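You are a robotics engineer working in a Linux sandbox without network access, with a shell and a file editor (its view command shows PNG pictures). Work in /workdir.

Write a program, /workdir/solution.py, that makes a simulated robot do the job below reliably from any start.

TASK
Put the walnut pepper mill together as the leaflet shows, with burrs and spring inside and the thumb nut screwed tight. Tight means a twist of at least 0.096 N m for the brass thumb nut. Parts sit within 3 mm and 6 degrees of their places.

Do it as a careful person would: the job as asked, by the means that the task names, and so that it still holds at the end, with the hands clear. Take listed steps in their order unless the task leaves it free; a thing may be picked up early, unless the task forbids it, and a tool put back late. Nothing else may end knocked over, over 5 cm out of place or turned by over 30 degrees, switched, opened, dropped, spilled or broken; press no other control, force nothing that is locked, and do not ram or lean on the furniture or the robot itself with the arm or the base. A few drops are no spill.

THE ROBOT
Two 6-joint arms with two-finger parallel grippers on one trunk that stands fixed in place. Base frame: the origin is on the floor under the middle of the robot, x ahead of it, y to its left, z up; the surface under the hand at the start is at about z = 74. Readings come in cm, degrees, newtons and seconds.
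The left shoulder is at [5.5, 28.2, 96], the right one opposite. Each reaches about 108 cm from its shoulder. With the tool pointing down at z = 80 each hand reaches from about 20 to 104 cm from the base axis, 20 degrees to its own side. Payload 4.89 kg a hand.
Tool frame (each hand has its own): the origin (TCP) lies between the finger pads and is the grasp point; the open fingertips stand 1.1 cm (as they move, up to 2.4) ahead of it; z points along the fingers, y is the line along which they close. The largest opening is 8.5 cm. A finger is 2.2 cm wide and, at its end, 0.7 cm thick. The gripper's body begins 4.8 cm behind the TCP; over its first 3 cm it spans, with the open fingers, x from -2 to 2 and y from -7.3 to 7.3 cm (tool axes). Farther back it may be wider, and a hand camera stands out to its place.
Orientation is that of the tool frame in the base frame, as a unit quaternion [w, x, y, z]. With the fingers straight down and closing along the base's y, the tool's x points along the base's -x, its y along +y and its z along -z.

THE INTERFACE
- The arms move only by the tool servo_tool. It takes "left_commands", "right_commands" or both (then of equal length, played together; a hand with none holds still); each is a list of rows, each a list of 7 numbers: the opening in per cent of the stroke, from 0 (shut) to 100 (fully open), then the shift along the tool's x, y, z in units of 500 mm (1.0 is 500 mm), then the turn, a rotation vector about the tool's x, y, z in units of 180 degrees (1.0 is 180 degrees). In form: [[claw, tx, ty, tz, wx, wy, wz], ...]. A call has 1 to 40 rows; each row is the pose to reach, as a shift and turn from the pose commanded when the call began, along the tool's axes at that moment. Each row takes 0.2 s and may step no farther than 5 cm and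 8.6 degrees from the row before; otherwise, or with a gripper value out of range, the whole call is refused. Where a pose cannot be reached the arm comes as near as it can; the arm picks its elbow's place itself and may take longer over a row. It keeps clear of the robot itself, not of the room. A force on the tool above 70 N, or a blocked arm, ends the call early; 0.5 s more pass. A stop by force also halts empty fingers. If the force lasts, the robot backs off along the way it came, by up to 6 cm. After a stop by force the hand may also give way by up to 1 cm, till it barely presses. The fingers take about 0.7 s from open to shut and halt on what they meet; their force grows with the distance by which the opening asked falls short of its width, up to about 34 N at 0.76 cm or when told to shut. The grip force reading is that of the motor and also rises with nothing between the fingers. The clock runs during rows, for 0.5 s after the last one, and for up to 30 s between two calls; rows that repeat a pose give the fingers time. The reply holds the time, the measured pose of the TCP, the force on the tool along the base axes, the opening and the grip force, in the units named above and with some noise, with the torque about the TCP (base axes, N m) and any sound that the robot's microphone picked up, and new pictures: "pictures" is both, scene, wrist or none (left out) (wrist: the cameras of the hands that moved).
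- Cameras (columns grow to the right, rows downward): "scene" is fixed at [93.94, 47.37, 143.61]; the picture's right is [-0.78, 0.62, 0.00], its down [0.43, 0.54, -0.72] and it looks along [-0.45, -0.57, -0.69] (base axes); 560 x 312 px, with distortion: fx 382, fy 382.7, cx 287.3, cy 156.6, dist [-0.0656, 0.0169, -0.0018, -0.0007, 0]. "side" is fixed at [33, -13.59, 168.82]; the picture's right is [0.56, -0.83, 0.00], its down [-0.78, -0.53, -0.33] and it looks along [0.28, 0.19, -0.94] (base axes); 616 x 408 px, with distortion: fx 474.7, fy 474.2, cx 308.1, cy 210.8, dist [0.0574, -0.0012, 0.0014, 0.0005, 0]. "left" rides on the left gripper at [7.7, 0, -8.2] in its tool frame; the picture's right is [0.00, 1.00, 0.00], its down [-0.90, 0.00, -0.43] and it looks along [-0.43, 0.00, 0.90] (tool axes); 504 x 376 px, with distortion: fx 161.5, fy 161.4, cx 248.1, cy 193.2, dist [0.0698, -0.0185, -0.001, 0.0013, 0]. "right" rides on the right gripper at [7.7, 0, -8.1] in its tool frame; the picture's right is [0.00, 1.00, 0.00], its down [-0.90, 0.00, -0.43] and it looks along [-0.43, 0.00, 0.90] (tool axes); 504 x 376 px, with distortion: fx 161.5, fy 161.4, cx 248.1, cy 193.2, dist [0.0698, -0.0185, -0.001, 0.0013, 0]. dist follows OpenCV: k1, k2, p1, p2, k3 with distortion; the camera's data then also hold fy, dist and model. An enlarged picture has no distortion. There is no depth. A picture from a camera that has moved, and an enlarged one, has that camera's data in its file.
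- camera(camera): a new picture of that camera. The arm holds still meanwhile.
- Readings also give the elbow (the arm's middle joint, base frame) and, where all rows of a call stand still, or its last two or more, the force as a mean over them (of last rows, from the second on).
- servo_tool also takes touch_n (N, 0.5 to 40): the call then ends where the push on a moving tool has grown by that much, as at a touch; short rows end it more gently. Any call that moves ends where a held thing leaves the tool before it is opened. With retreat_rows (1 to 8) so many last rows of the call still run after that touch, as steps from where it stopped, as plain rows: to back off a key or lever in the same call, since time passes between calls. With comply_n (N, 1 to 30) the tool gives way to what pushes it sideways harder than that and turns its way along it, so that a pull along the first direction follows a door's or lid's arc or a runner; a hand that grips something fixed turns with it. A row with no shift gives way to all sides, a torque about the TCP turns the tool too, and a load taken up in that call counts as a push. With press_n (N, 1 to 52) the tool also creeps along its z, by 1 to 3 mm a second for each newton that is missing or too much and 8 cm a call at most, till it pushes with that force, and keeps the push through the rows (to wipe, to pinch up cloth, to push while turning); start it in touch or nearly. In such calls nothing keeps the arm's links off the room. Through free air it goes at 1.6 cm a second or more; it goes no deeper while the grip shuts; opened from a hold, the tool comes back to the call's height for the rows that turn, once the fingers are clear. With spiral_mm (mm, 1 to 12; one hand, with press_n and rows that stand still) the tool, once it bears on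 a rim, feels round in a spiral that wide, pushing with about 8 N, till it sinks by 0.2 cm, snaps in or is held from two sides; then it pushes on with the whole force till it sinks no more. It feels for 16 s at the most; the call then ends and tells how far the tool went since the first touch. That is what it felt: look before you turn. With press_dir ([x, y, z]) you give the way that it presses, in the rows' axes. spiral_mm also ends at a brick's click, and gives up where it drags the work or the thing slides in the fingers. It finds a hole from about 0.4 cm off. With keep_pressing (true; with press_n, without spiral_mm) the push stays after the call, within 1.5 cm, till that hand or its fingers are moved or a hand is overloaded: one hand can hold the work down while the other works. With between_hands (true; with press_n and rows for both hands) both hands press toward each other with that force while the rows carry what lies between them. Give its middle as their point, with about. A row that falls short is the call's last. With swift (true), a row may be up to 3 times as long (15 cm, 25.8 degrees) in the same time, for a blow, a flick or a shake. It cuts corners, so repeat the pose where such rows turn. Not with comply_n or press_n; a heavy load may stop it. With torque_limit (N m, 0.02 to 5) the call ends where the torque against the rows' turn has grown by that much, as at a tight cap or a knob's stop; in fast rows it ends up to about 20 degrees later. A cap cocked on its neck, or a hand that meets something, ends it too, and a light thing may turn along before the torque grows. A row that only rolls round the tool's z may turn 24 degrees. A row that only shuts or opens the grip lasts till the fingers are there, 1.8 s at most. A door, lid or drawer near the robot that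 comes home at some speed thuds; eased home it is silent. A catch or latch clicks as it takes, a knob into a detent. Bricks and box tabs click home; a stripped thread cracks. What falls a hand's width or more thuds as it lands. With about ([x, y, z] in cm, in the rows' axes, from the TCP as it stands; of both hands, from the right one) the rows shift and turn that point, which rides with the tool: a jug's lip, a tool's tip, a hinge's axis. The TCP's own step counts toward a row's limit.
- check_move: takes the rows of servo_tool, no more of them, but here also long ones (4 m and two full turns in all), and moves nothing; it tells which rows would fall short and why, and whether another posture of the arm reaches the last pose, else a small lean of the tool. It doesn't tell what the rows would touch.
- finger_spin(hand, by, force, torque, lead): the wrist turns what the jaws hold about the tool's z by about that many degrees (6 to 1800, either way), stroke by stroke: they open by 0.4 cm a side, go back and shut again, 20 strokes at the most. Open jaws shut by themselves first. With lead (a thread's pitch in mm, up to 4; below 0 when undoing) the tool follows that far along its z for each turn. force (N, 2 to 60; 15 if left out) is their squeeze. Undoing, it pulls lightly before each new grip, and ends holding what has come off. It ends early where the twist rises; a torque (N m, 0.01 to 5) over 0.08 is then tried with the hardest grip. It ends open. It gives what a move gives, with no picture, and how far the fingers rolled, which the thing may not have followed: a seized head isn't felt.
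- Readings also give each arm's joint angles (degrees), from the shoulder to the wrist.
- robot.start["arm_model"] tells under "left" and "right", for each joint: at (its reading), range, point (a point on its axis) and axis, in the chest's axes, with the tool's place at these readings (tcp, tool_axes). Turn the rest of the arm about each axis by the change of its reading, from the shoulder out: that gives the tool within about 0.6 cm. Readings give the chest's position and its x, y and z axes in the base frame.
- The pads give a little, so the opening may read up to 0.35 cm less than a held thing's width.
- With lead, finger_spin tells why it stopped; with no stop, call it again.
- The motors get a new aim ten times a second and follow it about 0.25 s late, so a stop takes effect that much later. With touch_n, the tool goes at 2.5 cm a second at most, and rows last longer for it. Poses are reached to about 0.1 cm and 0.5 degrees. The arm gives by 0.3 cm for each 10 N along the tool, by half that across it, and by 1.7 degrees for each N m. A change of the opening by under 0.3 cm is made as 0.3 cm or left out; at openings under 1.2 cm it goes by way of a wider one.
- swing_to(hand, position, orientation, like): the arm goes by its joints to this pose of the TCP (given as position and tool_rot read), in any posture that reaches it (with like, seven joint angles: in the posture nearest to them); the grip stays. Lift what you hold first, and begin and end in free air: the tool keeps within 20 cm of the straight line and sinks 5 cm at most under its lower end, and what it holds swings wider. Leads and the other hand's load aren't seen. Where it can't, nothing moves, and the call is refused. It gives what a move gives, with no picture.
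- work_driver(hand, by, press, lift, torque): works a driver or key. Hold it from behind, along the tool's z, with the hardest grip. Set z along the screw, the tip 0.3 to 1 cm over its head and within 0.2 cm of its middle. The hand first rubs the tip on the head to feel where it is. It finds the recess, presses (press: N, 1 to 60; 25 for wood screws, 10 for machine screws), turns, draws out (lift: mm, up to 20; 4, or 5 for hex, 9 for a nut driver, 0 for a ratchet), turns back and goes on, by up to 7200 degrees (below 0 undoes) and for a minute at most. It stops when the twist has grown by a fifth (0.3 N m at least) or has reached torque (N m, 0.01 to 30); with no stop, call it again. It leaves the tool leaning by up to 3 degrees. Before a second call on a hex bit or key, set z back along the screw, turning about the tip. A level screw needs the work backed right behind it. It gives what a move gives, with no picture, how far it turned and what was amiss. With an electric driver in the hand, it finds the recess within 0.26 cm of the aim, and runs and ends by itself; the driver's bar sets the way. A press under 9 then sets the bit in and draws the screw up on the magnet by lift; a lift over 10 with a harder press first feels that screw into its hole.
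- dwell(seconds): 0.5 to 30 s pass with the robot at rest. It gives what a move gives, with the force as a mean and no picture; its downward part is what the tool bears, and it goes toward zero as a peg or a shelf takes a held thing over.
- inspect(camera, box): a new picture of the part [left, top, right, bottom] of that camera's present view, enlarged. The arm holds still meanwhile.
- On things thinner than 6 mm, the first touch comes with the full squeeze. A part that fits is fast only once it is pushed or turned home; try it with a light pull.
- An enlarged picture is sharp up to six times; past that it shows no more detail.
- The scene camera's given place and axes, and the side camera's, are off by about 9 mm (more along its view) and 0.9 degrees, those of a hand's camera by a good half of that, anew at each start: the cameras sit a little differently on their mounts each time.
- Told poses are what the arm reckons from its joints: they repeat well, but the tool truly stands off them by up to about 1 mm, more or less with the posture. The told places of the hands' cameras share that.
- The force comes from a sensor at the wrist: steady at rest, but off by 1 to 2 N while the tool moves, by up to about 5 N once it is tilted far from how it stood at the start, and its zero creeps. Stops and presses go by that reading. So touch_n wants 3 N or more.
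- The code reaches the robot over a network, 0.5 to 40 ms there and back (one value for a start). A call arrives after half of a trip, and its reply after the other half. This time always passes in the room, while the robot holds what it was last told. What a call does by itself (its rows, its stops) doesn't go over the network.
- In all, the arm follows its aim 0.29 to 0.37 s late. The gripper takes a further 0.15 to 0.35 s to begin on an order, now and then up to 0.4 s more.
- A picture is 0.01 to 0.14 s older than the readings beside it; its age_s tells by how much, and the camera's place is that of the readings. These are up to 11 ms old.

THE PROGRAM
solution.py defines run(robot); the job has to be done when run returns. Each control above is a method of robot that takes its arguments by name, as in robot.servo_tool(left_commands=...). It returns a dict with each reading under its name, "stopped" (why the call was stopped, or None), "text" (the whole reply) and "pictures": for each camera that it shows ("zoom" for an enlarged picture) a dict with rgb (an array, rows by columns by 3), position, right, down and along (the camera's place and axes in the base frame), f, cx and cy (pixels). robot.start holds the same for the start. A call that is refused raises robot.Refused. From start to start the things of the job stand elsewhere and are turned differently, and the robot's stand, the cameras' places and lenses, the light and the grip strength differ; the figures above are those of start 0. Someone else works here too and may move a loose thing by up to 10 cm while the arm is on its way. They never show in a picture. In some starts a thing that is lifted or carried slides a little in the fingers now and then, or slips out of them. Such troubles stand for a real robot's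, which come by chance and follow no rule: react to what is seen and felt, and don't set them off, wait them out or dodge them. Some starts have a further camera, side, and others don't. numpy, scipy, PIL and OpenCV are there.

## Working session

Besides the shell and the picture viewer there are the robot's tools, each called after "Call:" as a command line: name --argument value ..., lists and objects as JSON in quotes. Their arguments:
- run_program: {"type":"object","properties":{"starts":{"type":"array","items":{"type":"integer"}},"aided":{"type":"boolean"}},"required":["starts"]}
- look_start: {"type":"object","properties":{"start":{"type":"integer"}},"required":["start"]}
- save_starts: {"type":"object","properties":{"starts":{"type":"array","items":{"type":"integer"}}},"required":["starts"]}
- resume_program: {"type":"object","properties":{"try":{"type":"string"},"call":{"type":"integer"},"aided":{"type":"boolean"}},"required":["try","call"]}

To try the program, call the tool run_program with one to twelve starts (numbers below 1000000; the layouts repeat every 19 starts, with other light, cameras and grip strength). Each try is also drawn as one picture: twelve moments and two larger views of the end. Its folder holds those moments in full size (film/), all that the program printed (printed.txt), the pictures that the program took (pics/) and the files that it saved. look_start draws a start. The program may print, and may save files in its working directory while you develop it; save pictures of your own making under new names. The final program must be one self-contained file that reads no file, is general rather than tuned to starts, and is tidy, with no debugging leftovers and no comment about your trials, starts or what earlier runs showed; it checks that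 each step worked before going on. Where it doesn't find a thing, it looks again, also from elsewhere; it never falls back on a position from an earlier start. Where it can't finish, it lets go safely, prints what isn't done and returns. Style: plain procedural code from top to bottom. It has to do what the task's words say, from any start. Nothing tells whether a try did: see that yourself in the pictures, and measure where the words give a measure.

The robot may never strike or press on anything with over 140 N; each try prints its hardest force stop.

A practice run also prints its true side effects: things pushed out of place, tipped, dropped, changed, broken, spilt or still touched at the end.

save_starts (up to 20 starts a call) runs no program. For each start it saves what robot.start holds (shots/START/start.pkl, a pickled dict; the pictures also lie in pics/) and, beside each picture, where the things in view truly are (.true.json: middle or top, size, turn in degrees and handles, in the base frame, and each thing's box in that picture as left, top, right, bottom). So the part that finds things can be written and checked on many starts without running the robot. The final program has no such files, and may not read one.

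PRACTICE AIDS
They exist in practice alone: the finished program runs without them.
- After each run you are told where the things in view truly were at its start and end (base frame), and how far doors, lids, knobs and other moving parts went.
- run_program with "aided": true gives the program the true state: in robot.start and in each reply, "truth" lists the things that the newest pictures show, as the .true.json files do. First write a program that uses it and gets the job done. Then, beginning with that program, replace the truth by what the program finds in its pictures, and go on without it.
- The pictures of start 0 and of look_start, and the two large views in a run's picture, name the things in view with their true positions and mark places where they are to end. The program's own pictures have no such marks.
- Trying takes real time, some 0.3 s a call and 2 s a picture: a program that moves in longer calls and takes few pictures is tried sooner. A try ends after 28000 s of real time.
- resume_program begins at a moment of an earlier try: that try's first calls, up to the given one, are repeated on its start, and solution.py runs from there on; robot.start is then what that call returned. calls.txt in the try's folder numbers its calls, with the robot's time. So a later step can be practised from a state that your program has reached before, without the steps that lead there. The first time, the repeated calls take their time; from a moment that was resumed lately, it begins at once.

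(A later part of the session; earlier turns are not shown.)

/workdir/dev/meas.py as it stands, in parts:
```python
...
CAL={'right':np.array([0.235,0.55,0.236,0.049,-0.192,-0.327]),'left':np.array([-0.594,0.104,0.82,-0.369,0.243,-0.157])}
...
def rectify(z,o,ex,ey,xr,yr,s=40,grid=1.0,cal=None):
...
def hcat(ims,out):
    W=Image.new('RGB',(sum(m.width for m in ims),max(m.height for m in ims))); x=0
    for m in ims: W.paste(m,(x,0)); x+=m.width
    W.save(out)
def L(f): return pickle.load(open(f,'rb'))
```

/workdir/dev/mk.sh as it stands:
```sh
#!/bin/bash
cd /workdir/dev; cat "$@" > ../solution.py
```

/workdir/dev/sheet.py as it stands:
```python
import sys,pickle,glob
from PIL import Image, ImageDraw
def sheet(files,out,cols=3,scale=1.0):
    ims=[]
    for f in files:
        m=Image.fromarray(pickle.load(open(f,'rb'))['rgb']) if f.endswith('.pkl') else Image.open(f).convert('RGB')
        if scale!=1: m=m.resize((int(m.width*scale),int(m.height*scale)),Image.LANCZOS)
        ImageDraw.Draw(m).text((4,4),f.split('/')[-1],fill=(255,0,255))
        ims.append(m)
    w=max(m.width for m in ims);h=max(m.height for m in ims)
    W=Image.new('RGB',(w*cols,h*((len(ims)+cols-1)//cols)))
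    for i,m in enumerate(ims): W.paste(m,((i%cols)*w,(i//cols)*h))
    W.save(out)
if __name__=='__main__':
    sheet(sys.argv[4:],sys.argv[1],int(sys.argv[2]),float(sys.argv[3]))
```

```bash
cd /workdir; D=runs/006_start0; python3 - <<'EOF'
import sys; sys.path.insert(0,'dev')
from sheet import sheet
import os
D='runs/006_start0/'
fs=[]
for n in ['cone','ring','spring','nut','disc','head','barrel']:
    fs+=[D+n+'_'+k+'.pkl' for k in('a','u0','u1')]
fs+=[D+'foot_a.pkl',D+'foot_u0.pkl',D+'crank_a.pkl']
sheet(fs,'pics/s.png',4,0.9)
EOF
```

```text
(no output)
```

View /workdir/pics/s.png

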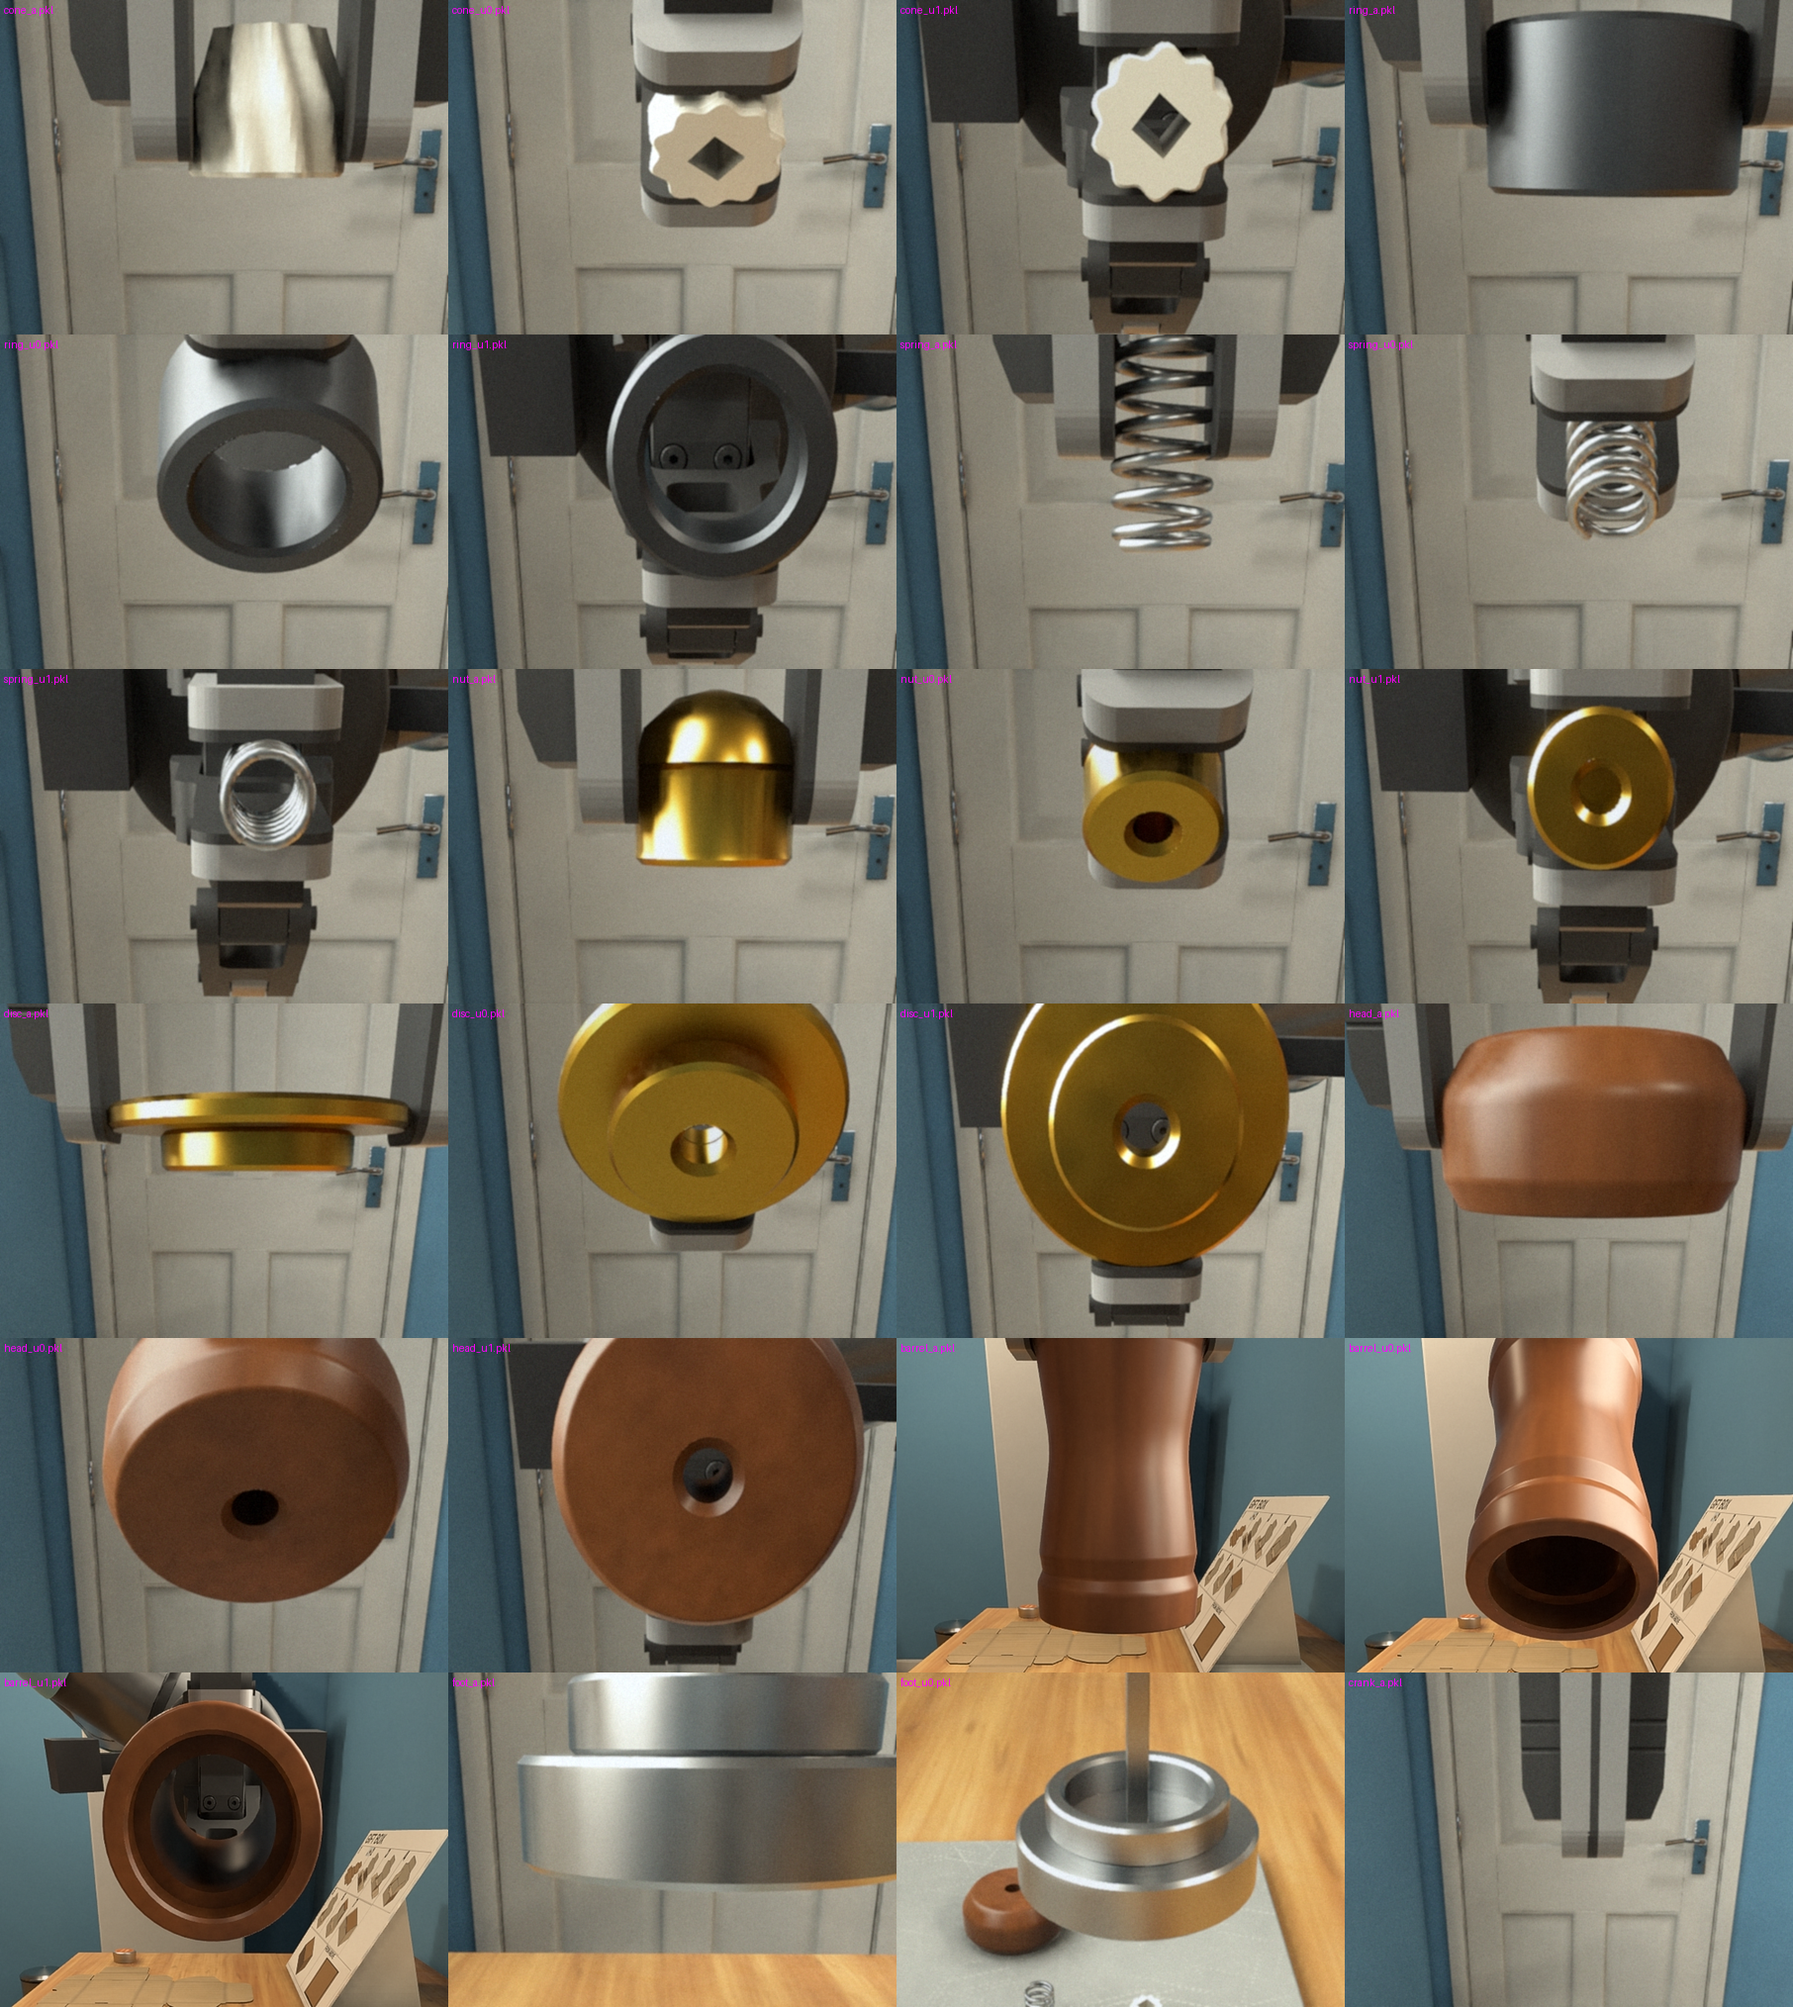

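```bash
cd /workdir/dev; python3 - <<'EOF'
from meas import *
D='../runs/006_start0/'
ims=[]
def tipz(w): return 1.1+1.3*np.sqrt(max(0,1-(w/8.5)**2))
for n,gz,w,hw,H,s in [('cone',.3,1.9,1.3,2,150),('ring',.9,3.2,1.9,2.2,130),('spring',1.2,1.3,1,2.8,130),('nut',.6,2,1.3,2.6,150),('disc',.4,5,2.9,1.4,140),('head',1,5.2,2.9,2.9,140),('foot',12.2,.5,3.2,3,110),('barrel',7.6,5.2,3.2,9.2,70)]:
    z=L(D+n+'_a.pkl'); h='right' if n!='barrel' else 'left'
    p,R=z['tool'][h]
    o=p+R[:,2]*(tipz(w)+gz)
    ims.append(rectify(z,o,R[:,1],-R[:,2],(-hw,hw),(-.4,H),s,grid=.2 if n!='barrel' else .4))
def vcat(fs,out):
    ms=[Image.open(f) for f in fs]
    W=Image.new('RGB',(max(m.width for m in ms),sum(m.height for m in ms))); y=0
    for m in ms: W.paste(m,(0,y)); y+=m.height
    W.save(out)
hcat(ims[:4],'/tmp/a.png');hcat(ims[4:6],'/tmp/b.png');hcat(ims[6:],'/tmp/c.png'); vcat(['/tmp/a.png','/tmp/b.png','/tmp/c.png'],'../pics/s.png')
EOF
```

```text
(no output)
```

View /workdir/pics/s.png

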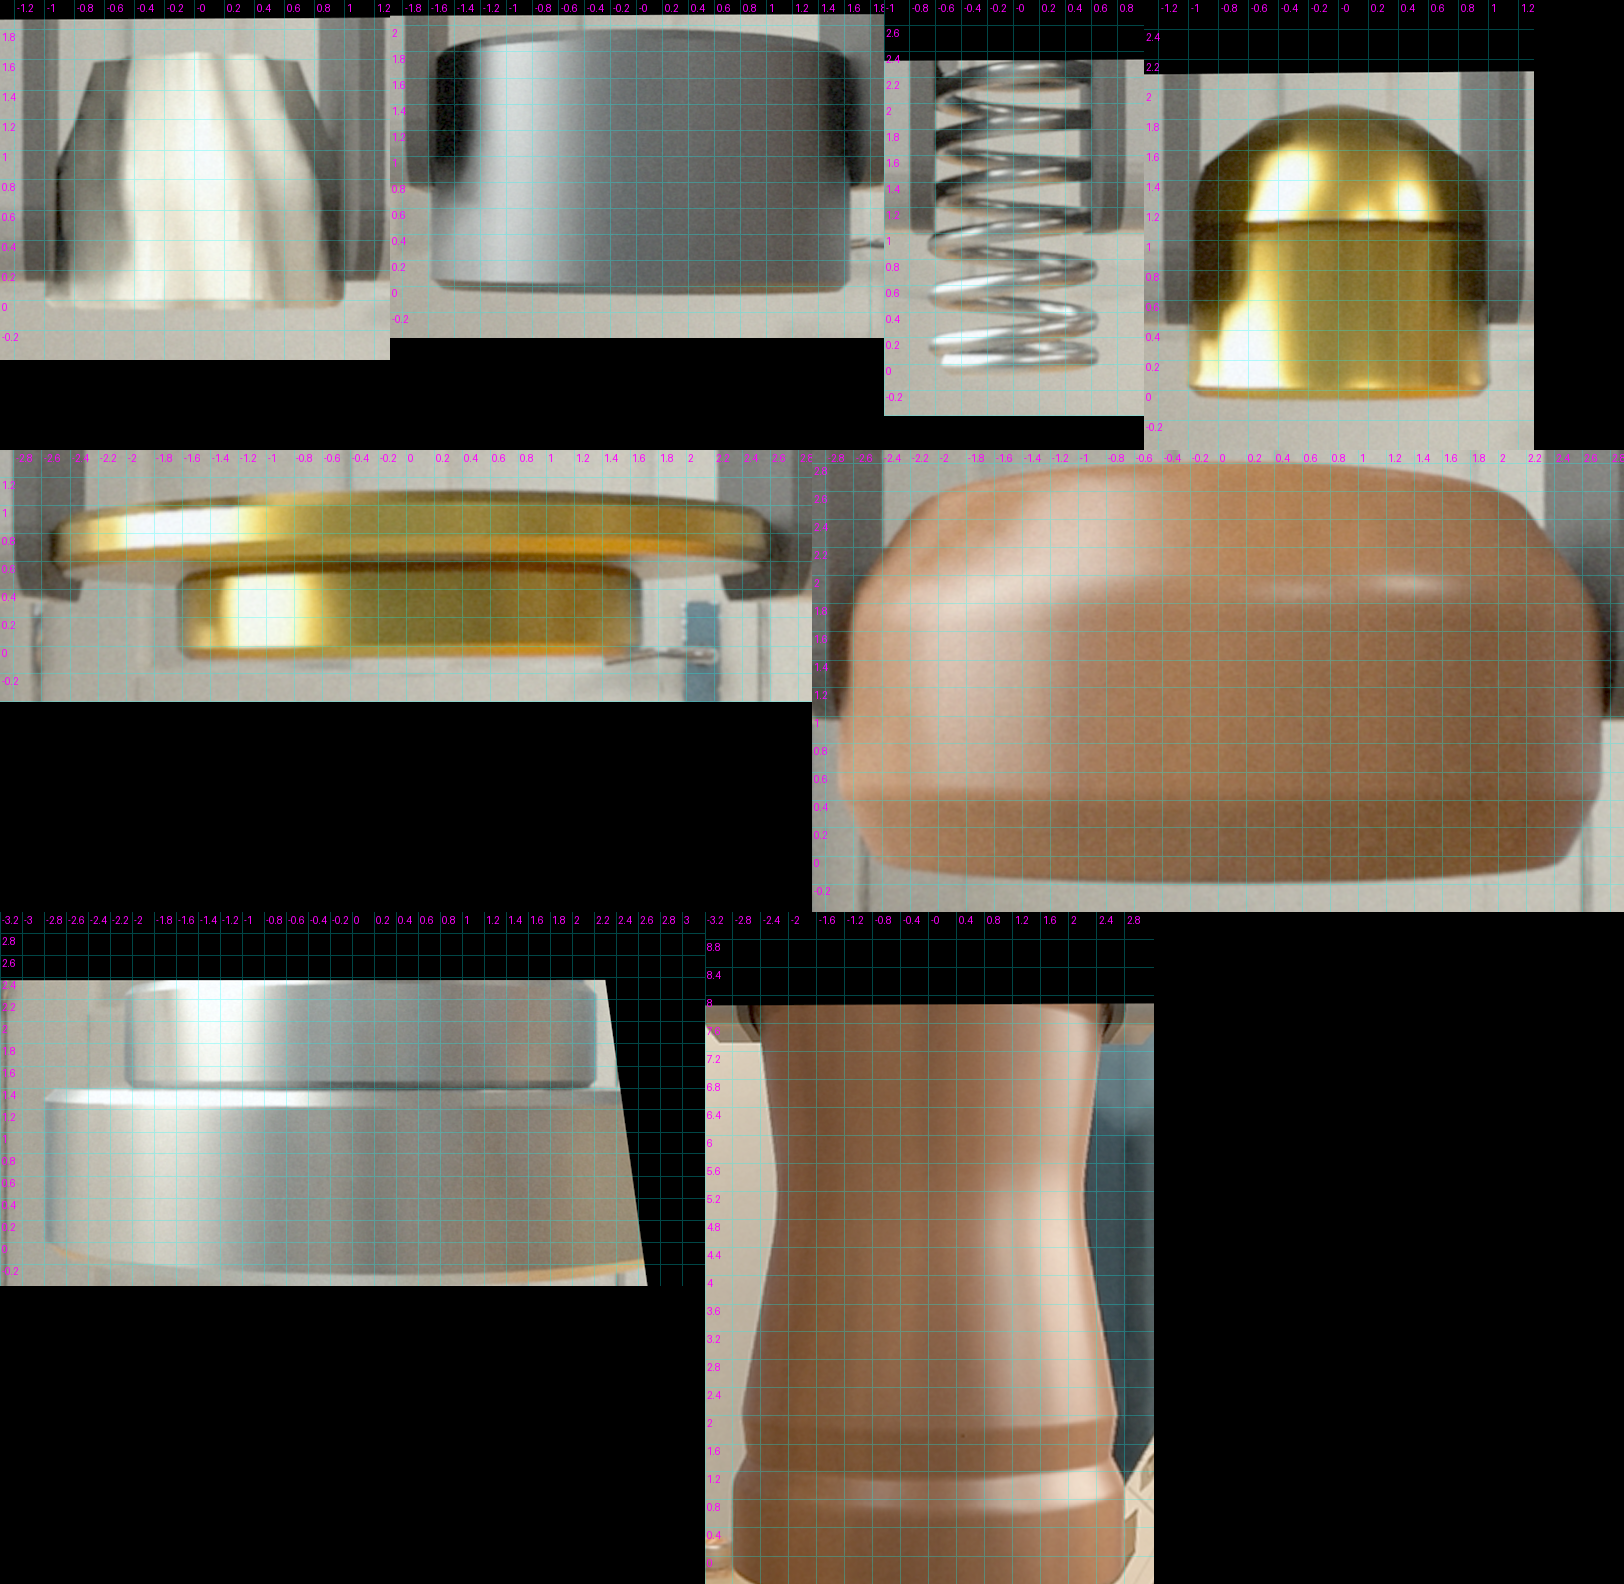

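```bash
cd /workdir/dev
cat > p0_head.py <<'EOF'
"""Put the walnut pepper mill together.

Lengths are in cm, angles in degrees, poses are 4 x 4 matrices.  A part's own
frame has its origin in the middle of its underside and z along its bore.
"""
import cv2
import numpy as np
from scipy.optimize import linear_sum_assignment
from scipy.spatial.transform import Rotation

UP = np.array([0.0, 0.0, 1.0])


class Trouble(Exception):
    """A step that could not be done."""


# ---------------------------------------------------------------- poses

def turn(vector):
    return Rotation.from_rotvec(np.radians(vector)).as_matrix()


def turn_vector(rot):
    return np.degrees(Rotation.from_matrix(rot).as_rotvec())


def frame(position=(0, 0, 0), rot=np.eye(3)):
    pose = np.eye(4)
    pose[:3, :3] = rot
    pose[:3, 3] = position
    return pose


def inverse(pose):
    return frame(-pose[:3, :3].T @ pose[:3, 3], pose[:3, :3].T)


def place(pose, points):
    return np.asarray(points, float) @ pose[:3, :3].T + pose[:3, 3]


def shifted(pose, shift):
    return frame(shift) @ pose


def turned(pose, vector, pivot):
    return frame(pivot, turn(vector)) @ frame(-np.asarray(pivot, float)) @ pose


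def unit(v):
    v = np.asarray(v, float)
    return v / np.maximum(np.linalg.norm(v, axis=-1, keepdims=True), 1e-9)


def angle(a, b):
    return np.degrees(np.arccos(np.clip(unit(a) @ unit(b), -1, 1)))


def wrap(value, period=360.0):
    return (value + period / 2) % period - period / 2


def level(heading):
    return np.array([np.cos(np.radians(heading)), np.sin(np.radians(heading)), 0.0])


def heading_of(v):
    return np.degrees(np.arctan2(v[1], v[0]))


def swing(a, b):
    """The shortest rotation that takes direction a to direction b."""
    axis = np.cross(unit(a), unit(b))
    if np.linalg.norm(axis) < 1e-6:
        axis = np.cross(a, [0.6, 0.8, 0.01])
    return turn(unit(axis) * angle(a, b))


def tool_rot(heading, lean=0.0):
    """Fingers down, the camera's side toward heading, leaning so that the camera rises."""
    return turn([0, 0, heading]) @ turn([0, -lean, 0]) @ np.diag([1.0, -1.0, -1.0])


EOF
cat > p1_models.py <<'EOF'
# ---------------------------------------------------------------- shapes

ROUND = np.arange(48) * np.pi / 24


def oblong(aspect, corner=0.0):
    """Outline of a rectangle with half sides 1 and aspect, as (angles, radii)."""
    arc = np.linspace(0, np.pi / 2, 5)
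    quarter = np.c_[1 - corner + corner * np.cos(arc), aspect - corner + corner * np.sin(arc)]
    quarter = quarter if corner else quarter[:1]
    half = np.r_[quarter, quarter[::-1] * [-1, 1]]
    points = np.r_[half, -half]
    return np.arctan2(points[:, 1], points[:, 0]) % (2 * np.pi), np.hypot(*points.T)


CIRCLE = ROUND, np.ones(48)
SQUARE = oblong(1.0)


def body(profile, section=CIRCLE, at=(0, 0, 0), twist=0.0):
    """A section scaled along z by a profile of (radius, height) pairs."""
    angles, radii = section
    corners = np.c_[radii * np.cos(angles), radii * np.sin(angles)]
    sides = np.roll(corners, -1, 0) - corners
    outward = unit(sides[:, ::-1] * [1, -1])
    fine = np.radians(np.arange(720) / 2)
    k = (np.searchsorted(angles, fine, "right") - 1) % len(angles)
    reach = (corners[k] * outward[k]).sum(1) / (outward[k] * np.c_[np.cos(fine), np.sin(fine)]).sum(1)
    return dict(profile=np.array(profile, float), section=section, reach=reach, at=np.array(at, float), twist=twist)


def within(shape, points, margin):
    p = points - shape["at"]
    radius, height = shape["profile"].T
    limit = np.interp(p[..., 2], height, radius)
    if shape["section"] is not CIRCLE:
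        bearing = np.degrees(np.arctan2(p[..., 1], p[..., 0])) - shape["twist"] * p[..., 2]
        limit = limit * shape["reach"][np.int32(bearing * 2 + 1440.5) % 720]
    return (np.hypot(p[..., 0], p[..., 1]) < limit + margin) & \
        (p[..., 2] > height[0] - margin) & (p[..., 2] < height[-1] + margin)


def solid_at(model, points, margin=0.025):
    inside = np.zeros(points.shape[:-1], bool)
    for outer, bore in model["solids"]:
        here = within(outer, points, -margin)
        inside |= here if bore is None else here & ~within(bore, points, margin)
    return inside


def body_edges(shape, hollow, spacing):
    """Rows of (point, tangent, the two faces' normals, length, sharp) along a body's mesh edges."""
    angles, radii = shape["section"]
    rings = np.array([np.c_[r * radii * np.cos(angles + np.radians(shape["twist"] * z)),
                            r * radii * np.sin(angles + np.radians(shape["twist"] * z)), np.full(len(radii), z)]
                      for r, z in shape["profile"]]) + shape["at"]
    ahead = np.roll(rings, -1, 1)
    faces = unit(np.cross(ahead[1:] - rings[:-1], rings[1:] - ahead[:-1])) * (-1 if hollow else 1)
    cap = np.tile(UP, (1, len(radii), 1))
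    capped = np.concatenate([-cap, faces, cap])
    rows = []
    for a, b, n1, n2, limit in ((rings, ahead, capped[:-1], capped[1:], 0.85),
                                (rings[:-1], rings[1:], faces, np.roll(faces, 1, 1), 0.3)):
        for p, q, u, v in zip(*(x.reshape(-1, 3) for x in (a, b, n1, n2))):
            length = np.linalg.norm(q - p)
            count = int(length / spacing) + 1
            rows += [np.r_[p + (q - p) * (k + 0.5) / count, unit(q - p), u, v, length / count, u @ v < limit]
                     for k in range(count)]
    return np.array(rows)


def make_model(solids, spacing=0.2):
    edges = np.concatenate([body_edges(shape, k == 1, spacing)
                            for pair in solids for k, shape in enumerate(pair) if shape is not None])
    low, high = edges[:, :3].min(0), edges[:, :3].max(0)
    return dict(solids=solids, edges=edges, middle=(low + high) / 2, size=np.linalg.norm(high - low))


FLUTES = np.arange(72) * np.pi / 36, 1 + 0.07 * np.cos(np.arange(72) * np.pi / 3)
SOLIDS = {
    "foot": [(body([(2.7, 0), (2.8, 0.1), (2.8, 1.3), (2.7, 1.4)]), None),
             (body([(2.13, 1.4), (2.13, 2.32), (2.05, 2.4)]), body([(1.65, 1.4), (1.65, 2.28), (1.77, 2.4)])),
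             (body([(0.25, 1.4), (0.25, 13.55)], SQUARE), None),
             (body([(0.25, 13.55), (0.25, 14.55), (0.15, 14.75)]), None)],
    "cone": [(body([(0.94, 0), (0.89, 0.85), (0.66, 1.6)], FLUTES), body([(0.28, 0), (0.28, 1.6)], SQUARE))],
    "ring": [(body([(1.52, 0), (1.6, 0.08), (1.6, 1.72), (1.52, 1.8)]),
              body([(1.25, 0), (1.08, 0.17), (1.08, 1.63), (1.25, 1.8)]))],
    "spring": [(body([(0.65, 0), (0.65, 2.4)]), body([(0.52, 0), (0.52, 2.4)]))],
    "barrel": [(body([(2.75, 0), (2.8, 0.1), (2.8, 1.05), (2.6, 1.45), (2.67, 2.05), (2.2, 5.2), (2.42, 7.4),
                      (2.52, 8.0), (2.52, 8.7), (2.45, 8.8)]),
                body([(2.3, 0), (2.2, 0.1), (2.2, 1.1), (1.7, 1.11), (1.7, 8.7), (1.8, 8.8)]))],
    "disc": [(body([(1.56, 0), (1.64, 0.08), (1.64, 0.6)]), body([(0.58, 0), (0.43, 0.15), (0.43, 0.6)])),
             (body([(2.44, 0.6), (2.5, 0.66), (2.5, 0.89), (2.44, 0.95)]), body([(0.43, 0.6), (0.43, 0.95)]))],
    "head": [(body([(2.38, 0), (2.63, 0.45), (2.58, 1.6), (2.5, 1.9), (2.1, 2.5)]),
              body([(0.6, 0), (0.43, 0.17), (0.43, 2.5)]))],
    "crank": [(body([(0.85, 0), (0.85, 0.6)]), body([(0.28, 0), (0.28, 0.6)], SQUARE)),
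              (body([(2.2, 0.1), (2.2, 0.4)], oblong(0.2), at=(2.9, 0, 0)), None),
              (body([(0.4, 0.4), (0.7, 0.9), (0.7, 1.6), (0.4, 2.2)], at=(4.9, 0, 0)), None)],
    "nut": [(body([(0.93, 0), (1.0, 0.07), (1.0, 1.25), (0.9, 1.52), (0.5, 1.83), (0.01, 1.93)]),
             body([(0.42, 0), (0.28, 0.14), (0.28, 1.2)]))],
}
MODELS = {name: make_model(solids) for name, solids in SOLIDS.items()}


EOF
cat > p2_fit.py <<'EOF'
# ---------------------------------------------------------------- matching shapes to pictures

def make_view(rgb, pose, f, cx, cy, blocks=()):
    """A pinhole picture with its colour gradients; blocks are boxes that hide what is behind them."""
    image = cv2.GaussianBlur(np.float32(rgb), (0, 0), 1.1)
    gx, gy = (cv2.Sobel(image, cv2.CV_32F, *d, scale=0.125) for d in ((1, 0), (0, 1)))
    xx, xy, yy = (gx * gx).sum(2), (gx * gy).sum(2), (gy * gy).sum(2)
    floor = max(2.5 * np.sqrt(np.percentile(xx + yy, 40)), 2.0)
    return dict(image=image, tensor=np.dstack([xx, xy, yy]), floor=floor, pose=pose, f=f,
                centre=np.array([cx, cy]), blocks=blocks, maps={})


def project(view, points):
    p = (np.asarray(points, float) - view["pose"][:3, 3]) @ view["pose"][:3, :3]
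    depth = np.maximum(p[..., 2:], 0.5)
    return view["centre"] + view["f"] * p[..., :2] / depth, depth[..., 0]


def ray(view, pixels):
    flat = (np.asarray(pixels, float) - view["centre"]) / view["f"]
    return np.concatenate([flat, np.ones_like(flat[..., :1])], -1) @ view["pose"][:3, :3].T


def sample(image, pixels):
    return cv2.remap(image, np.float32(pixels), None, cv2.INTER_LINEAR)


def blocked(view, points):
    hidden = np.zeros(len(points), bool)
    for to_box, half in view["blocks"]:
        start = place(to_box, view["pose"][:3, 3])
        step = place(to_box, points) - start + 1e-9
        a, b = (-half - start) / step, (half - start) / step
        enter, leave = np.minimum(a, b).max(1), np.maximum(a, b).min(1)
        hidden |= (enter < leave) & (enter < 0.995) & (leave > 0)
    return hidden


def outline(model, pose, view):
    """The edges that a model shows in a view: points, pixels, pixel normals and lengths in cm."""
    eye = place(inverse(pose), view["pose"][:3, 3])
    edges = model["edges"]
    look = eye - edges[:, :3]
    a, b = (look * edges[:, 6:9]).sum(1), (look * edges[:, 9:12]).sum(1)
    edges = edges[(a * b < 0) | ((edges[:, 13] > 0) & (a > 0))]
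    look = unit(eye - edges[:, :3])
    steps = 0.05 + model["size"] * np.linspace(0, 1, 22) ** 2
    edges = edges[~solid_at(model, edges[:, None, :3] + look[:, None] * steps[:, None]).any(1)]
    points = place(pose, edges[:, :3])
    pixels, depth = project(view, points)
    along = (project(view, points + 0.01 * edges[:, 3:6] @ pose[:3, :3].T)[0] - pixels) * 100
    length = edges[:, 12] * np.linalg.norm(along, axis=1) * depth / view["f"]
    keep = (pixels > 3).all(1) & (pixels < np.array(view["image"].shape[1::-1]) - 4).all(1) & ~blocked(view, points)
    return points[keep], pixels[keep], unit(along[keep])[:, ::-1] * [1, -1], length[keep]


def nearest_edges(view, pixels, normals, spread):
    """For each outline point: how far along its normal the picture has an edge, and how sure that is."""
    reach = int(2.5 * spread) + 2
    offsets = np.arange(-reach, reach + 1.0)
    tensor = sample(view["tensor"], pixels[:, None] + normals[:, None] * offsets[:, None])
    nx, ny = normals[:, :1], normals[:, 1:]
    across = np.maximum(tensor[..., 0] * nx * nx + 2 * tensor[..., 1] * nx * ny + tensor[..., 2] * ny * ny, 0)
    total = tensor[..., 0] + tensor[..., 2] + 1e-6
    strength = np.sqrt(across)
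    sure = (across / total) ** 4 * across / (across + view["floor"] ** 2)
    left, middle, right = strength[:, :-2], strength[:, 1:-1], strength[:, 2:]
    peak = (middle > left) & (middle >= right)
    where = offsets[1:-1] + 0.5 * (left - right) / np.minimum(left + right - 2 * middle, -1e-6) * peak
    worth = peak * sure[:, 1:-1] * np.exp(-0.5 * (where / spread) ** 2)
    best = np.argmax(worth * middle ** 0.3, 1)
    rows = np.arange(len(best))
    return where[rows, best], worth[rows, best]


def refine(pairs, pose, loose, spreads=(6, 4, 3, 2, 2, 1.5, 1.5)):
    """Move a pose till the model's edges lie on those of the pictures.

    pairs are (model, view); loose gives how far the pose may be off along and about x, y and z.
    """
    pivot = pairs[0][0]["middle"]
    moved = np.zeros(6)
    stiffness = np.diag(1 / np.r_[loose[:3], np.radians(loose[3:])] ** 2)
    for spread in spreads:
        centre = place(pose, pivot)
        normal, right = stiffness.copy(), -stiffness @ moved
        for model, view in pairs:
            points, pixels, normals, length = outline(model, pose, view)
            if len(points) < 3:
                continue
            gap, worth = nearest_edges(view, pixels, normals, spread)
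            depth = project(view, points)[1][:, None]
            slope = (normals * (pixels - view["centre"])).sum(1, keepdims=True)
            push = np.c_[view["f"] * normals, -slope] / depth @ view["pose"][:3, :3].T
            rows = np.c_[push, np.cross(points - centre, push)]
            weight = worth * length * view["f"] / depth[:, 0] / 12 / spread ** 2
            normal += rows.T @ (rows * weight[:, None])
            right += rows.T @ (gap * weight)
        step = np.linalg.solve(normal, right)
        moved += step
        pose = shifted(turned(pose, np.degrees(step[3:]), centre), step[:3])
    return pose


def support(pairs, pose, spread=1.5):
    """How much of the outline the pictures bear out: (cm borne out, cm in all)."""
    found = total = 0.0
    for model, view in pairs:
        _, pixels, normals, length = outline(model, pose, view)
        if len(pixels) >= 3:
            found += nearest_edges(view, pixels, normals, spread)[1] @ length
            total += length.sum()
    return found, max(total, 1e-6)


EOF
cat > dv.py <<'EOF'
import os,sys,pickle,glob,time
import numpy as np
np.set_printoptions(precision=3, suppress=True, linewidth=160)
for _f in sorted(glob.glob('/workdir/dev/p[0-9]_*.py')): exec(compile(open(_f).read(),_f,'exec'))
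from PIL import Image, ImageDraw
def L(f): return pickle.load(open(f,'rb'))
CAL0={'right':np.array([0.235,0.55,0.236,0.049,-0.192,-0.327]),'left':np.array([-0.594,0.104,0.82,-0.369,0.243,-0.157])}
def told(z):
    u,s,v=np.linalg.svd(np.array([z['right'],z['down'],z['along']]).T); return frame(z['position'],u@v)
def V(z,cal=CAL0,blocks=()):
    c=cal[z['cam']]
    return make_view(z['rgb'],told(z)@frame(c[:3],turn(c[3:])),z['f'],z['cx'],z['cy'],blocks)
def draw(view,items,s=1.0,text='',crop=None,gamma=0.7):
    im=np.uint8(255*(np.clip(view['image'],0,255)/255)**gamma)
    o=np.zeros(2)
    if crop is not None:
        c,half=crop; u,d=project(view,c); h=half*view['f']/d; o=u-h; s=s/(2*h)
        im=cv2.warpAffine(im,np.array([[s,0,-o[0]*s+s/2-.5],[0,s,-o[1]*s+s/2-.5]]),(int(round(2*h*s)),)*2,flags=cv2.INTER_CUBIC)
    elif s!=1: im=cv2.resize(im,None,fx=s,fy=s,interpolation=cv2.INTER_CUBIC)
    m=Image.fromarray(im); d=ImageDraw.Draw(m)
    for model,pose in items:
        P,u,n,l=outline(model,pose,view)
        if len(P)<3: continue
        g,w=nearest_edges(view,u,n,1.5)
        for a,b,ww in zip((u-o+.5)*s-.5,n,w):
            t=b[::-1]*[1,-1]*1.2
            d.line([tuple(a-t),tuple(a+t)],fill=(0,255,0) if ww>.4 else (255,0,0))
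    d.text((3,3),text,fill=(255,0,255))
    return m
def grid(ims,cols,out='/workdir/pics/s.png'):
    w=max(m.width for m in ims);h=max(m.height for m in ims)
    W=Image.new('RGB',(w*cols,h*((len(ims)+cols-1)//cols)))
    for i,m in enumerate(ims): W.paste(m,((i%cols)*w,(i//cols)*h))
    W.save(out)
NAMES={'mill foot':'foot','white cone burr':'cone','grey ring burr':'ring','steel spring':'spring','walnut barrel':'barrel','brass bearing disc':'disc','walnut mill head':'head','brass crank':'crank','brass thumb nut':'nut'}
def truth_pose(t):
    p=np.array(t['centre'],float); p[2]=t['foot_top_z'][0]
    if t['name']=='brass crank': p-=2.4*level(t['yaw'])
    return frame(p,turn([0,0,t['yaw']]))
EOF
python3 - <<'EOF'
from dv import *
ims=[]
for full,n in NAMES.items():
    for k in ['top','obl']+(['obl2'] if n in('foot',) else []):
        z=L('../runs/003_start0/'+full.replace(' ','_')+'_'+k+'.pkl'); v=V(z)
        T=truth_pose(z['truth'][full]); t=time.time()
        T1=refine([(MODELS[n],v)],T,[.2,.2,.02,.1,.1,5 if n in('cone','crank','foot') else .01])
        f,tot=support([(MODELS[n],v)],T1)
        print(n,k,T1[:3,3]-T[:3,3],turn_vector(T1[:3,:3]@T[:3,:3].T),'%.2f'%(f/tot),'%.2fs'%(time.time()-t))
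        c=place(T1,MODELS[n]['middle']); half=MODELS[n]['size']*.42
        if n=='foot': c=place(T1,[0,0,14 if k=='obl' else 1.5]); half=1.2 if k=='obl' else 3.3
        if n=='barrel': c=place(T1,[0,0,8]); half=3.2
        ims.append(draw(v,[(MODELS[n],T1)],400,n+k,(c,half)))
grid(ims,5)
EOF
```

```text
foot top [ 0.114 -0.007 -0.01 ] [-0.036 -0.03  -0.613] 0.59 0.03s
foot obl [ 0.068 -0.041  0.   ] [-0.054  0.076 -0.863] 0.61 0.03s
foot obl2 [ 0.078 -0.046 -0.027] [-0.034  0.045  2.798] 0.58 0.04s
cone top [0.019 0.034 0.009] [-0.024  0.009  0.259] 0.30 0.01s
cone obl [-0.028 -0.    -0.001] [-0.018 -0.018  1.526] 0.33 0.01s
ring top [ 0.078  0.044 -0.014] [0.031 0.007 0.   ] 0.54 0.01s
ring obl [ 0.002 -0.007  0.01 ] [ 0.008 -0.007  0.   ] 0.68 0.01s
spring top [ 0.001  0.035 -0.006] [ 0.014 -0.028 -0.   ] 0.48 0.01s
spring obl [-0.05   0.047 -0.006] [-0.031 -0.026  0.   ] 0.68 0.01s
barrel top [ 0.067  0.001 -0.007] [-0.043 -0.005  0.   ] 0.52 0.02s
barrel obl [ 0.066 -0.027  0.001] [-0.065  0.054  0.   ] 0.56 0.02s
disc top [ 0.027  0.023 -0.067] [-0.004  0.031 -0.   ] 0.77 0.02s
disc obl [ 0.048  0.001 -0.048] [-0.01   0.125 -0.   ] 0.77 0.02s
head top [0.005 0.015 0.083] [-0.006  0.023  0.   ] 0.56 0.01s
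head obl [-0.007 -0.001 -0.008] [ 0.029 -0.04   0.   ] 0.54 0.01s
crank top [-0.053  0.11   0.015] [-0.016  0.016  0.004] 0.67 0.01s
crank obl [0.033 0.111 0.031] [-0.051  0.003  1.612] 0.53 0.01s
nut top [ 0.078  0.087 -0.009] [ 0.     0.002 -0.   ] 0.49 0.01s
nut obl [-0.018  0.029 -0.011] [-0.005 -0.03   0.   ] 0.60 0.01s
```

View /workdir/pics/s.png

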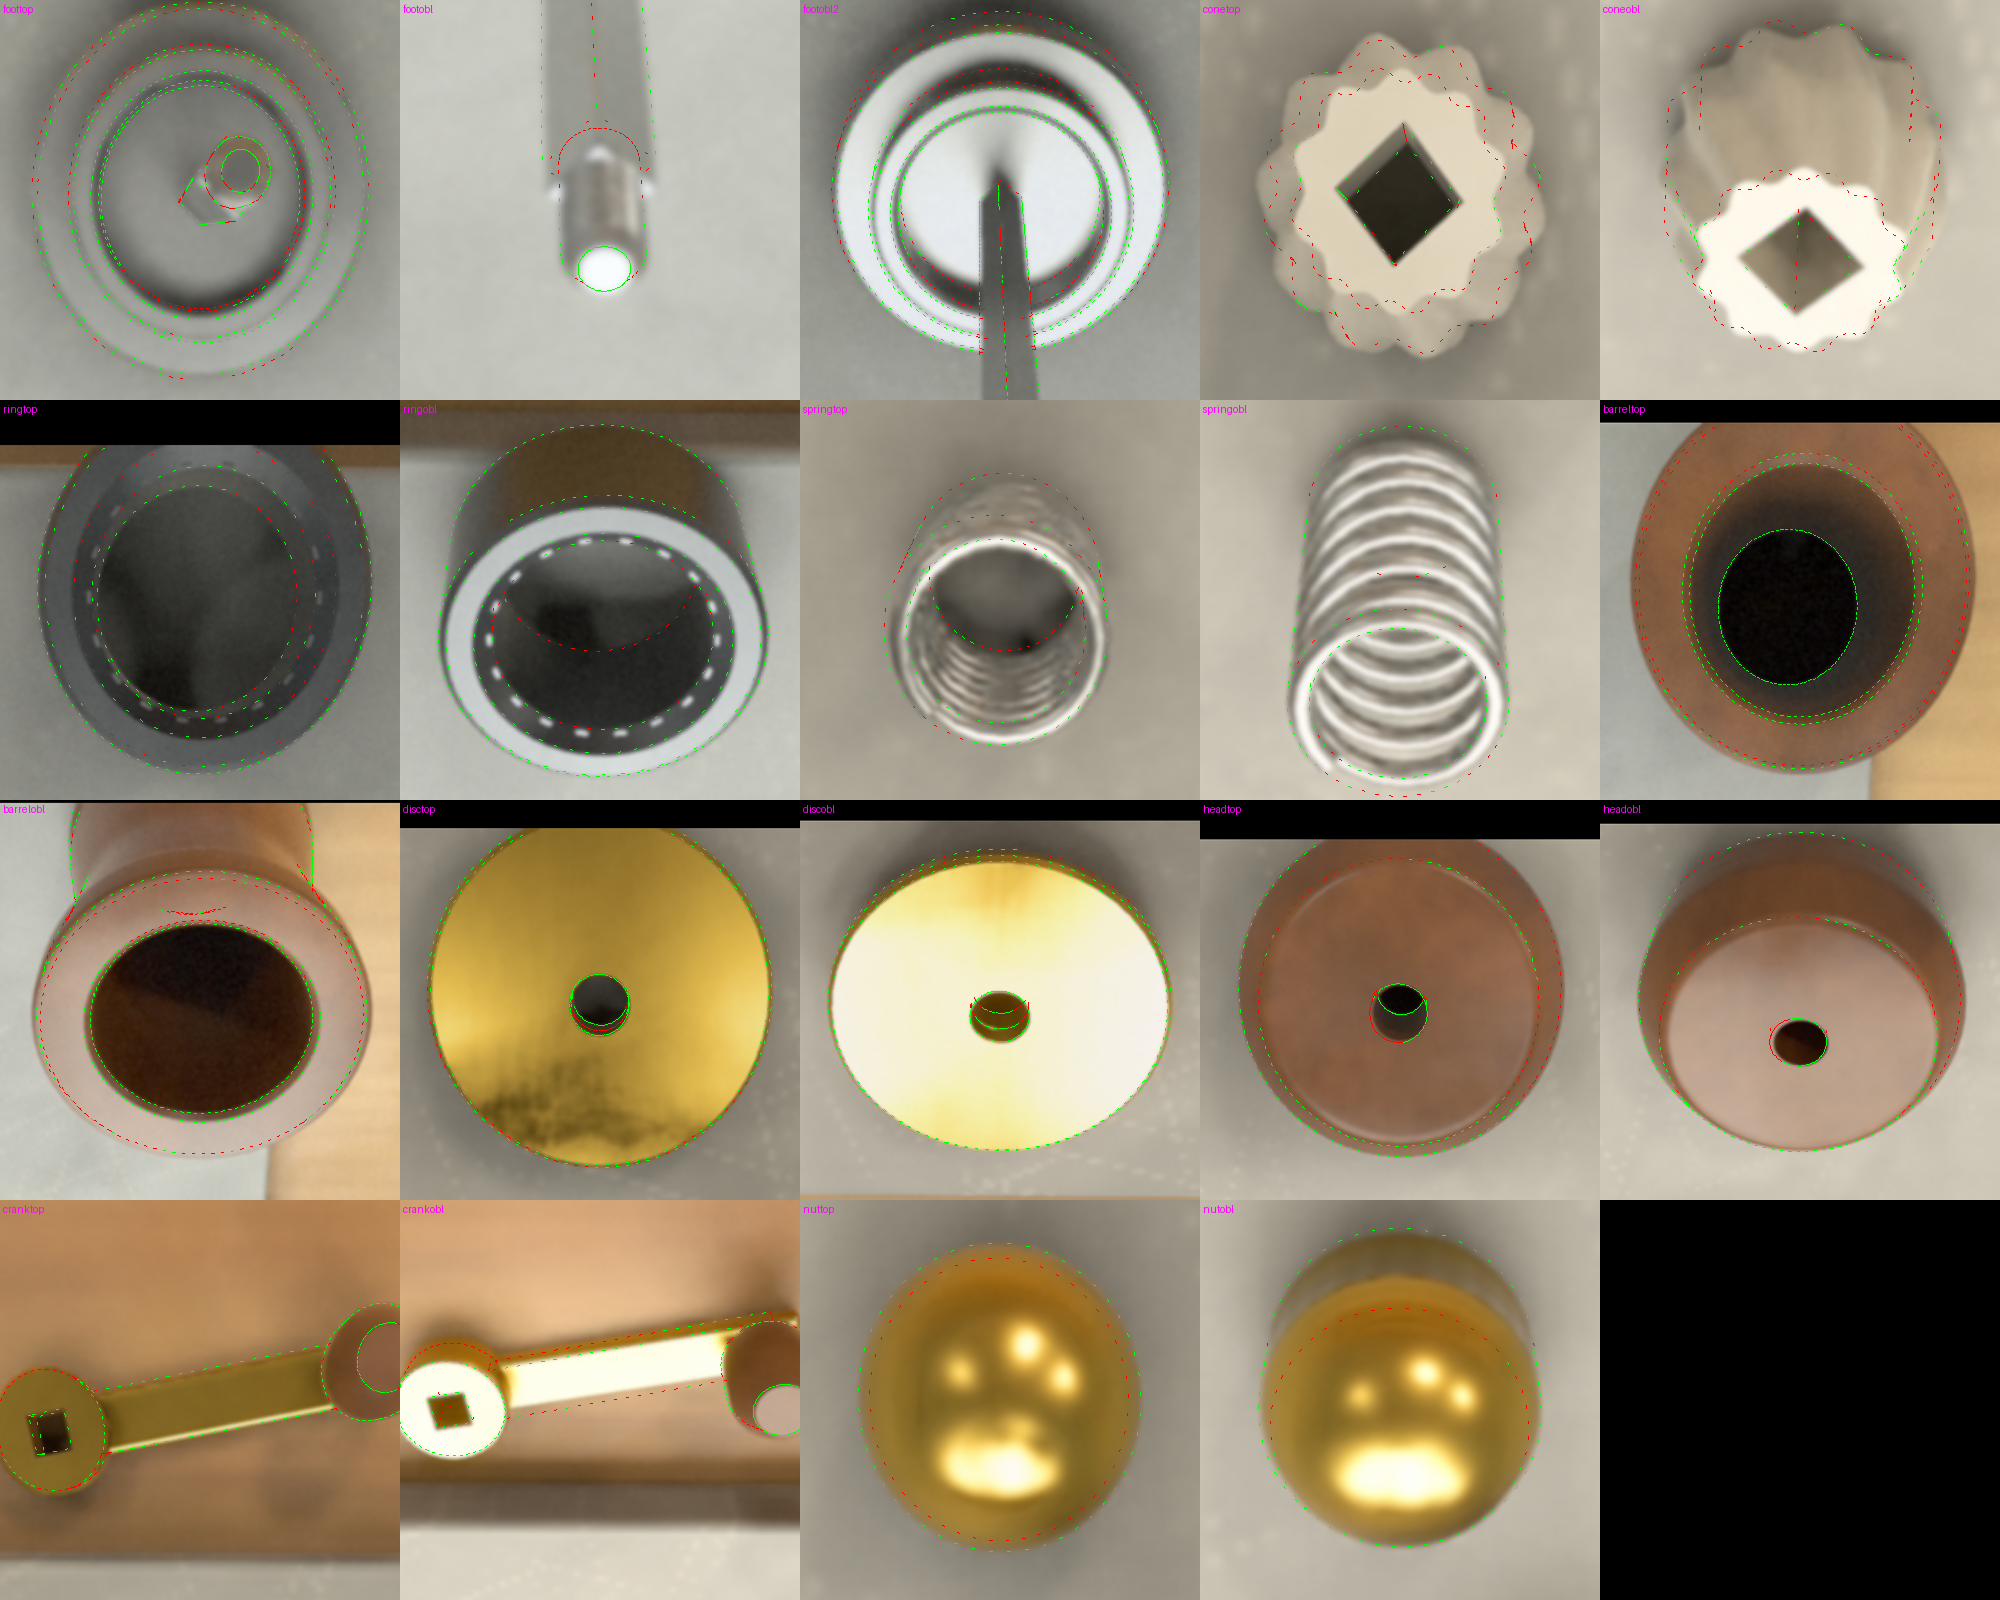

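```bash
cd /workdir/dev; cat >> dv.py <<'EOF'
def rect(view,pose,xr,yr,s=150,step=.2,plane='xy',z=0,gamma=.7):
    xs=np.arange(xr[0],xr[1],1/s); ys=np.arange(yr[1],yr[0],-1/s)
    X,Y=np.meshgrid(xs,ys); P=np.dstack([X,Y,0*X+z] if plane=='xy' else [X,0*X+z,Y])
    u=np.float32(project(view,place(pose,P))[0])
    im=cv2.remap(view.get('rgb',view['image']),u,None,cv2.INTER_CUBIC)
    m=Image.fromarray(np.uint8(255*(np.clip(im,0,255)/255.)**gamma)).convert('RGBA'); ov=Image.new('RGBA',m.size,(0,0,0,0)); d=ImageDraw.Draw(ov)
    for x in np.arange(np.ceil(xr[0]/step)*step,xr[1],step):
        d.line([((x-xr[0])*s,0),((x-xr[0])*s,m.height)],fill=(0,255,255,60)); d.text(((x-xr[0])*s+2,2),'%g'%round(x,2),fill=(255,0,255,255))
    for y in np.arange(np.ceil(yr[0]/step)*step,yr[1],step):
        d.line([(0,(yr[1]-y)*s),(m.width,(yr[1]-y)*s)],fill=(0,255,255,60)); d.text((2,(yr[1]-y)*s+1),'%g'%round(y,2),fill=(255,0,255,255))
    return Image.alpha_composite(m,ov).convert('RGB')
EOF
python3 - <<'EOF'
from dv import *
ims=[]
def vz(f):
    z=L(f); v=V(z); v['rgb']=z['rgb']; return z,v
z,v=vz('../runs/003_start0/white_cone_burr_top.pkl'); T=truth_pose(z['truth']['white cone burr']); T=shifted(T,[.02,.03,0])
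ims.append(rect(v,T,(-1.2,1.2),(-1.2,1.2),220,z=1.6))
z,v=vz('../runs/006_start0/cone_u1.pkl'); p,R=z['tool']['right']; T=frame(p+R[:,2]*2.67,R@np.diag([1,-1,-1]))
ims.append(rect(v,T,(-1.2,1.2),(-1.2,1.2),220))
z,v=vz('../runs/006_start0/ring_u1.pkl'); p,R=z['tool']['right']; T=frame(p+R[:,2]*3.2,R@np.diag([1,-1,-1]))
ims.append(rect(v,T,(-1.75,1.75),(-1.75,1.75),150))
z,v=vz('../runs/004_start0/tip0.pkl'); T=frame([61.8,-2.1,75.2],np.eye(3))
ims.append(rect(v,T,(-1,1),(12.6,15),220,.1,plane='xz'))
z,v=vz('../runs/004_start0/tip2.pkl'); T=frame([61.8,-2.1,75.2],turn([0,0,-45]))
ims.append(rect(v,T,(-1,1),(12.6,15),220,.1,plane='xz'))
z,v=vz('../runs/006_start0/nut_u1.pkl'); p,R=z['tool']['right']; T=frame(p+R[:,2]*2.96,R@np.diag([1,-1,-1]))
ims.append(rect(v,T,(-1.2,1.2),(-1.2,1.2),220))
grid(ims,3)
EOF
```

```text
(no output)
```

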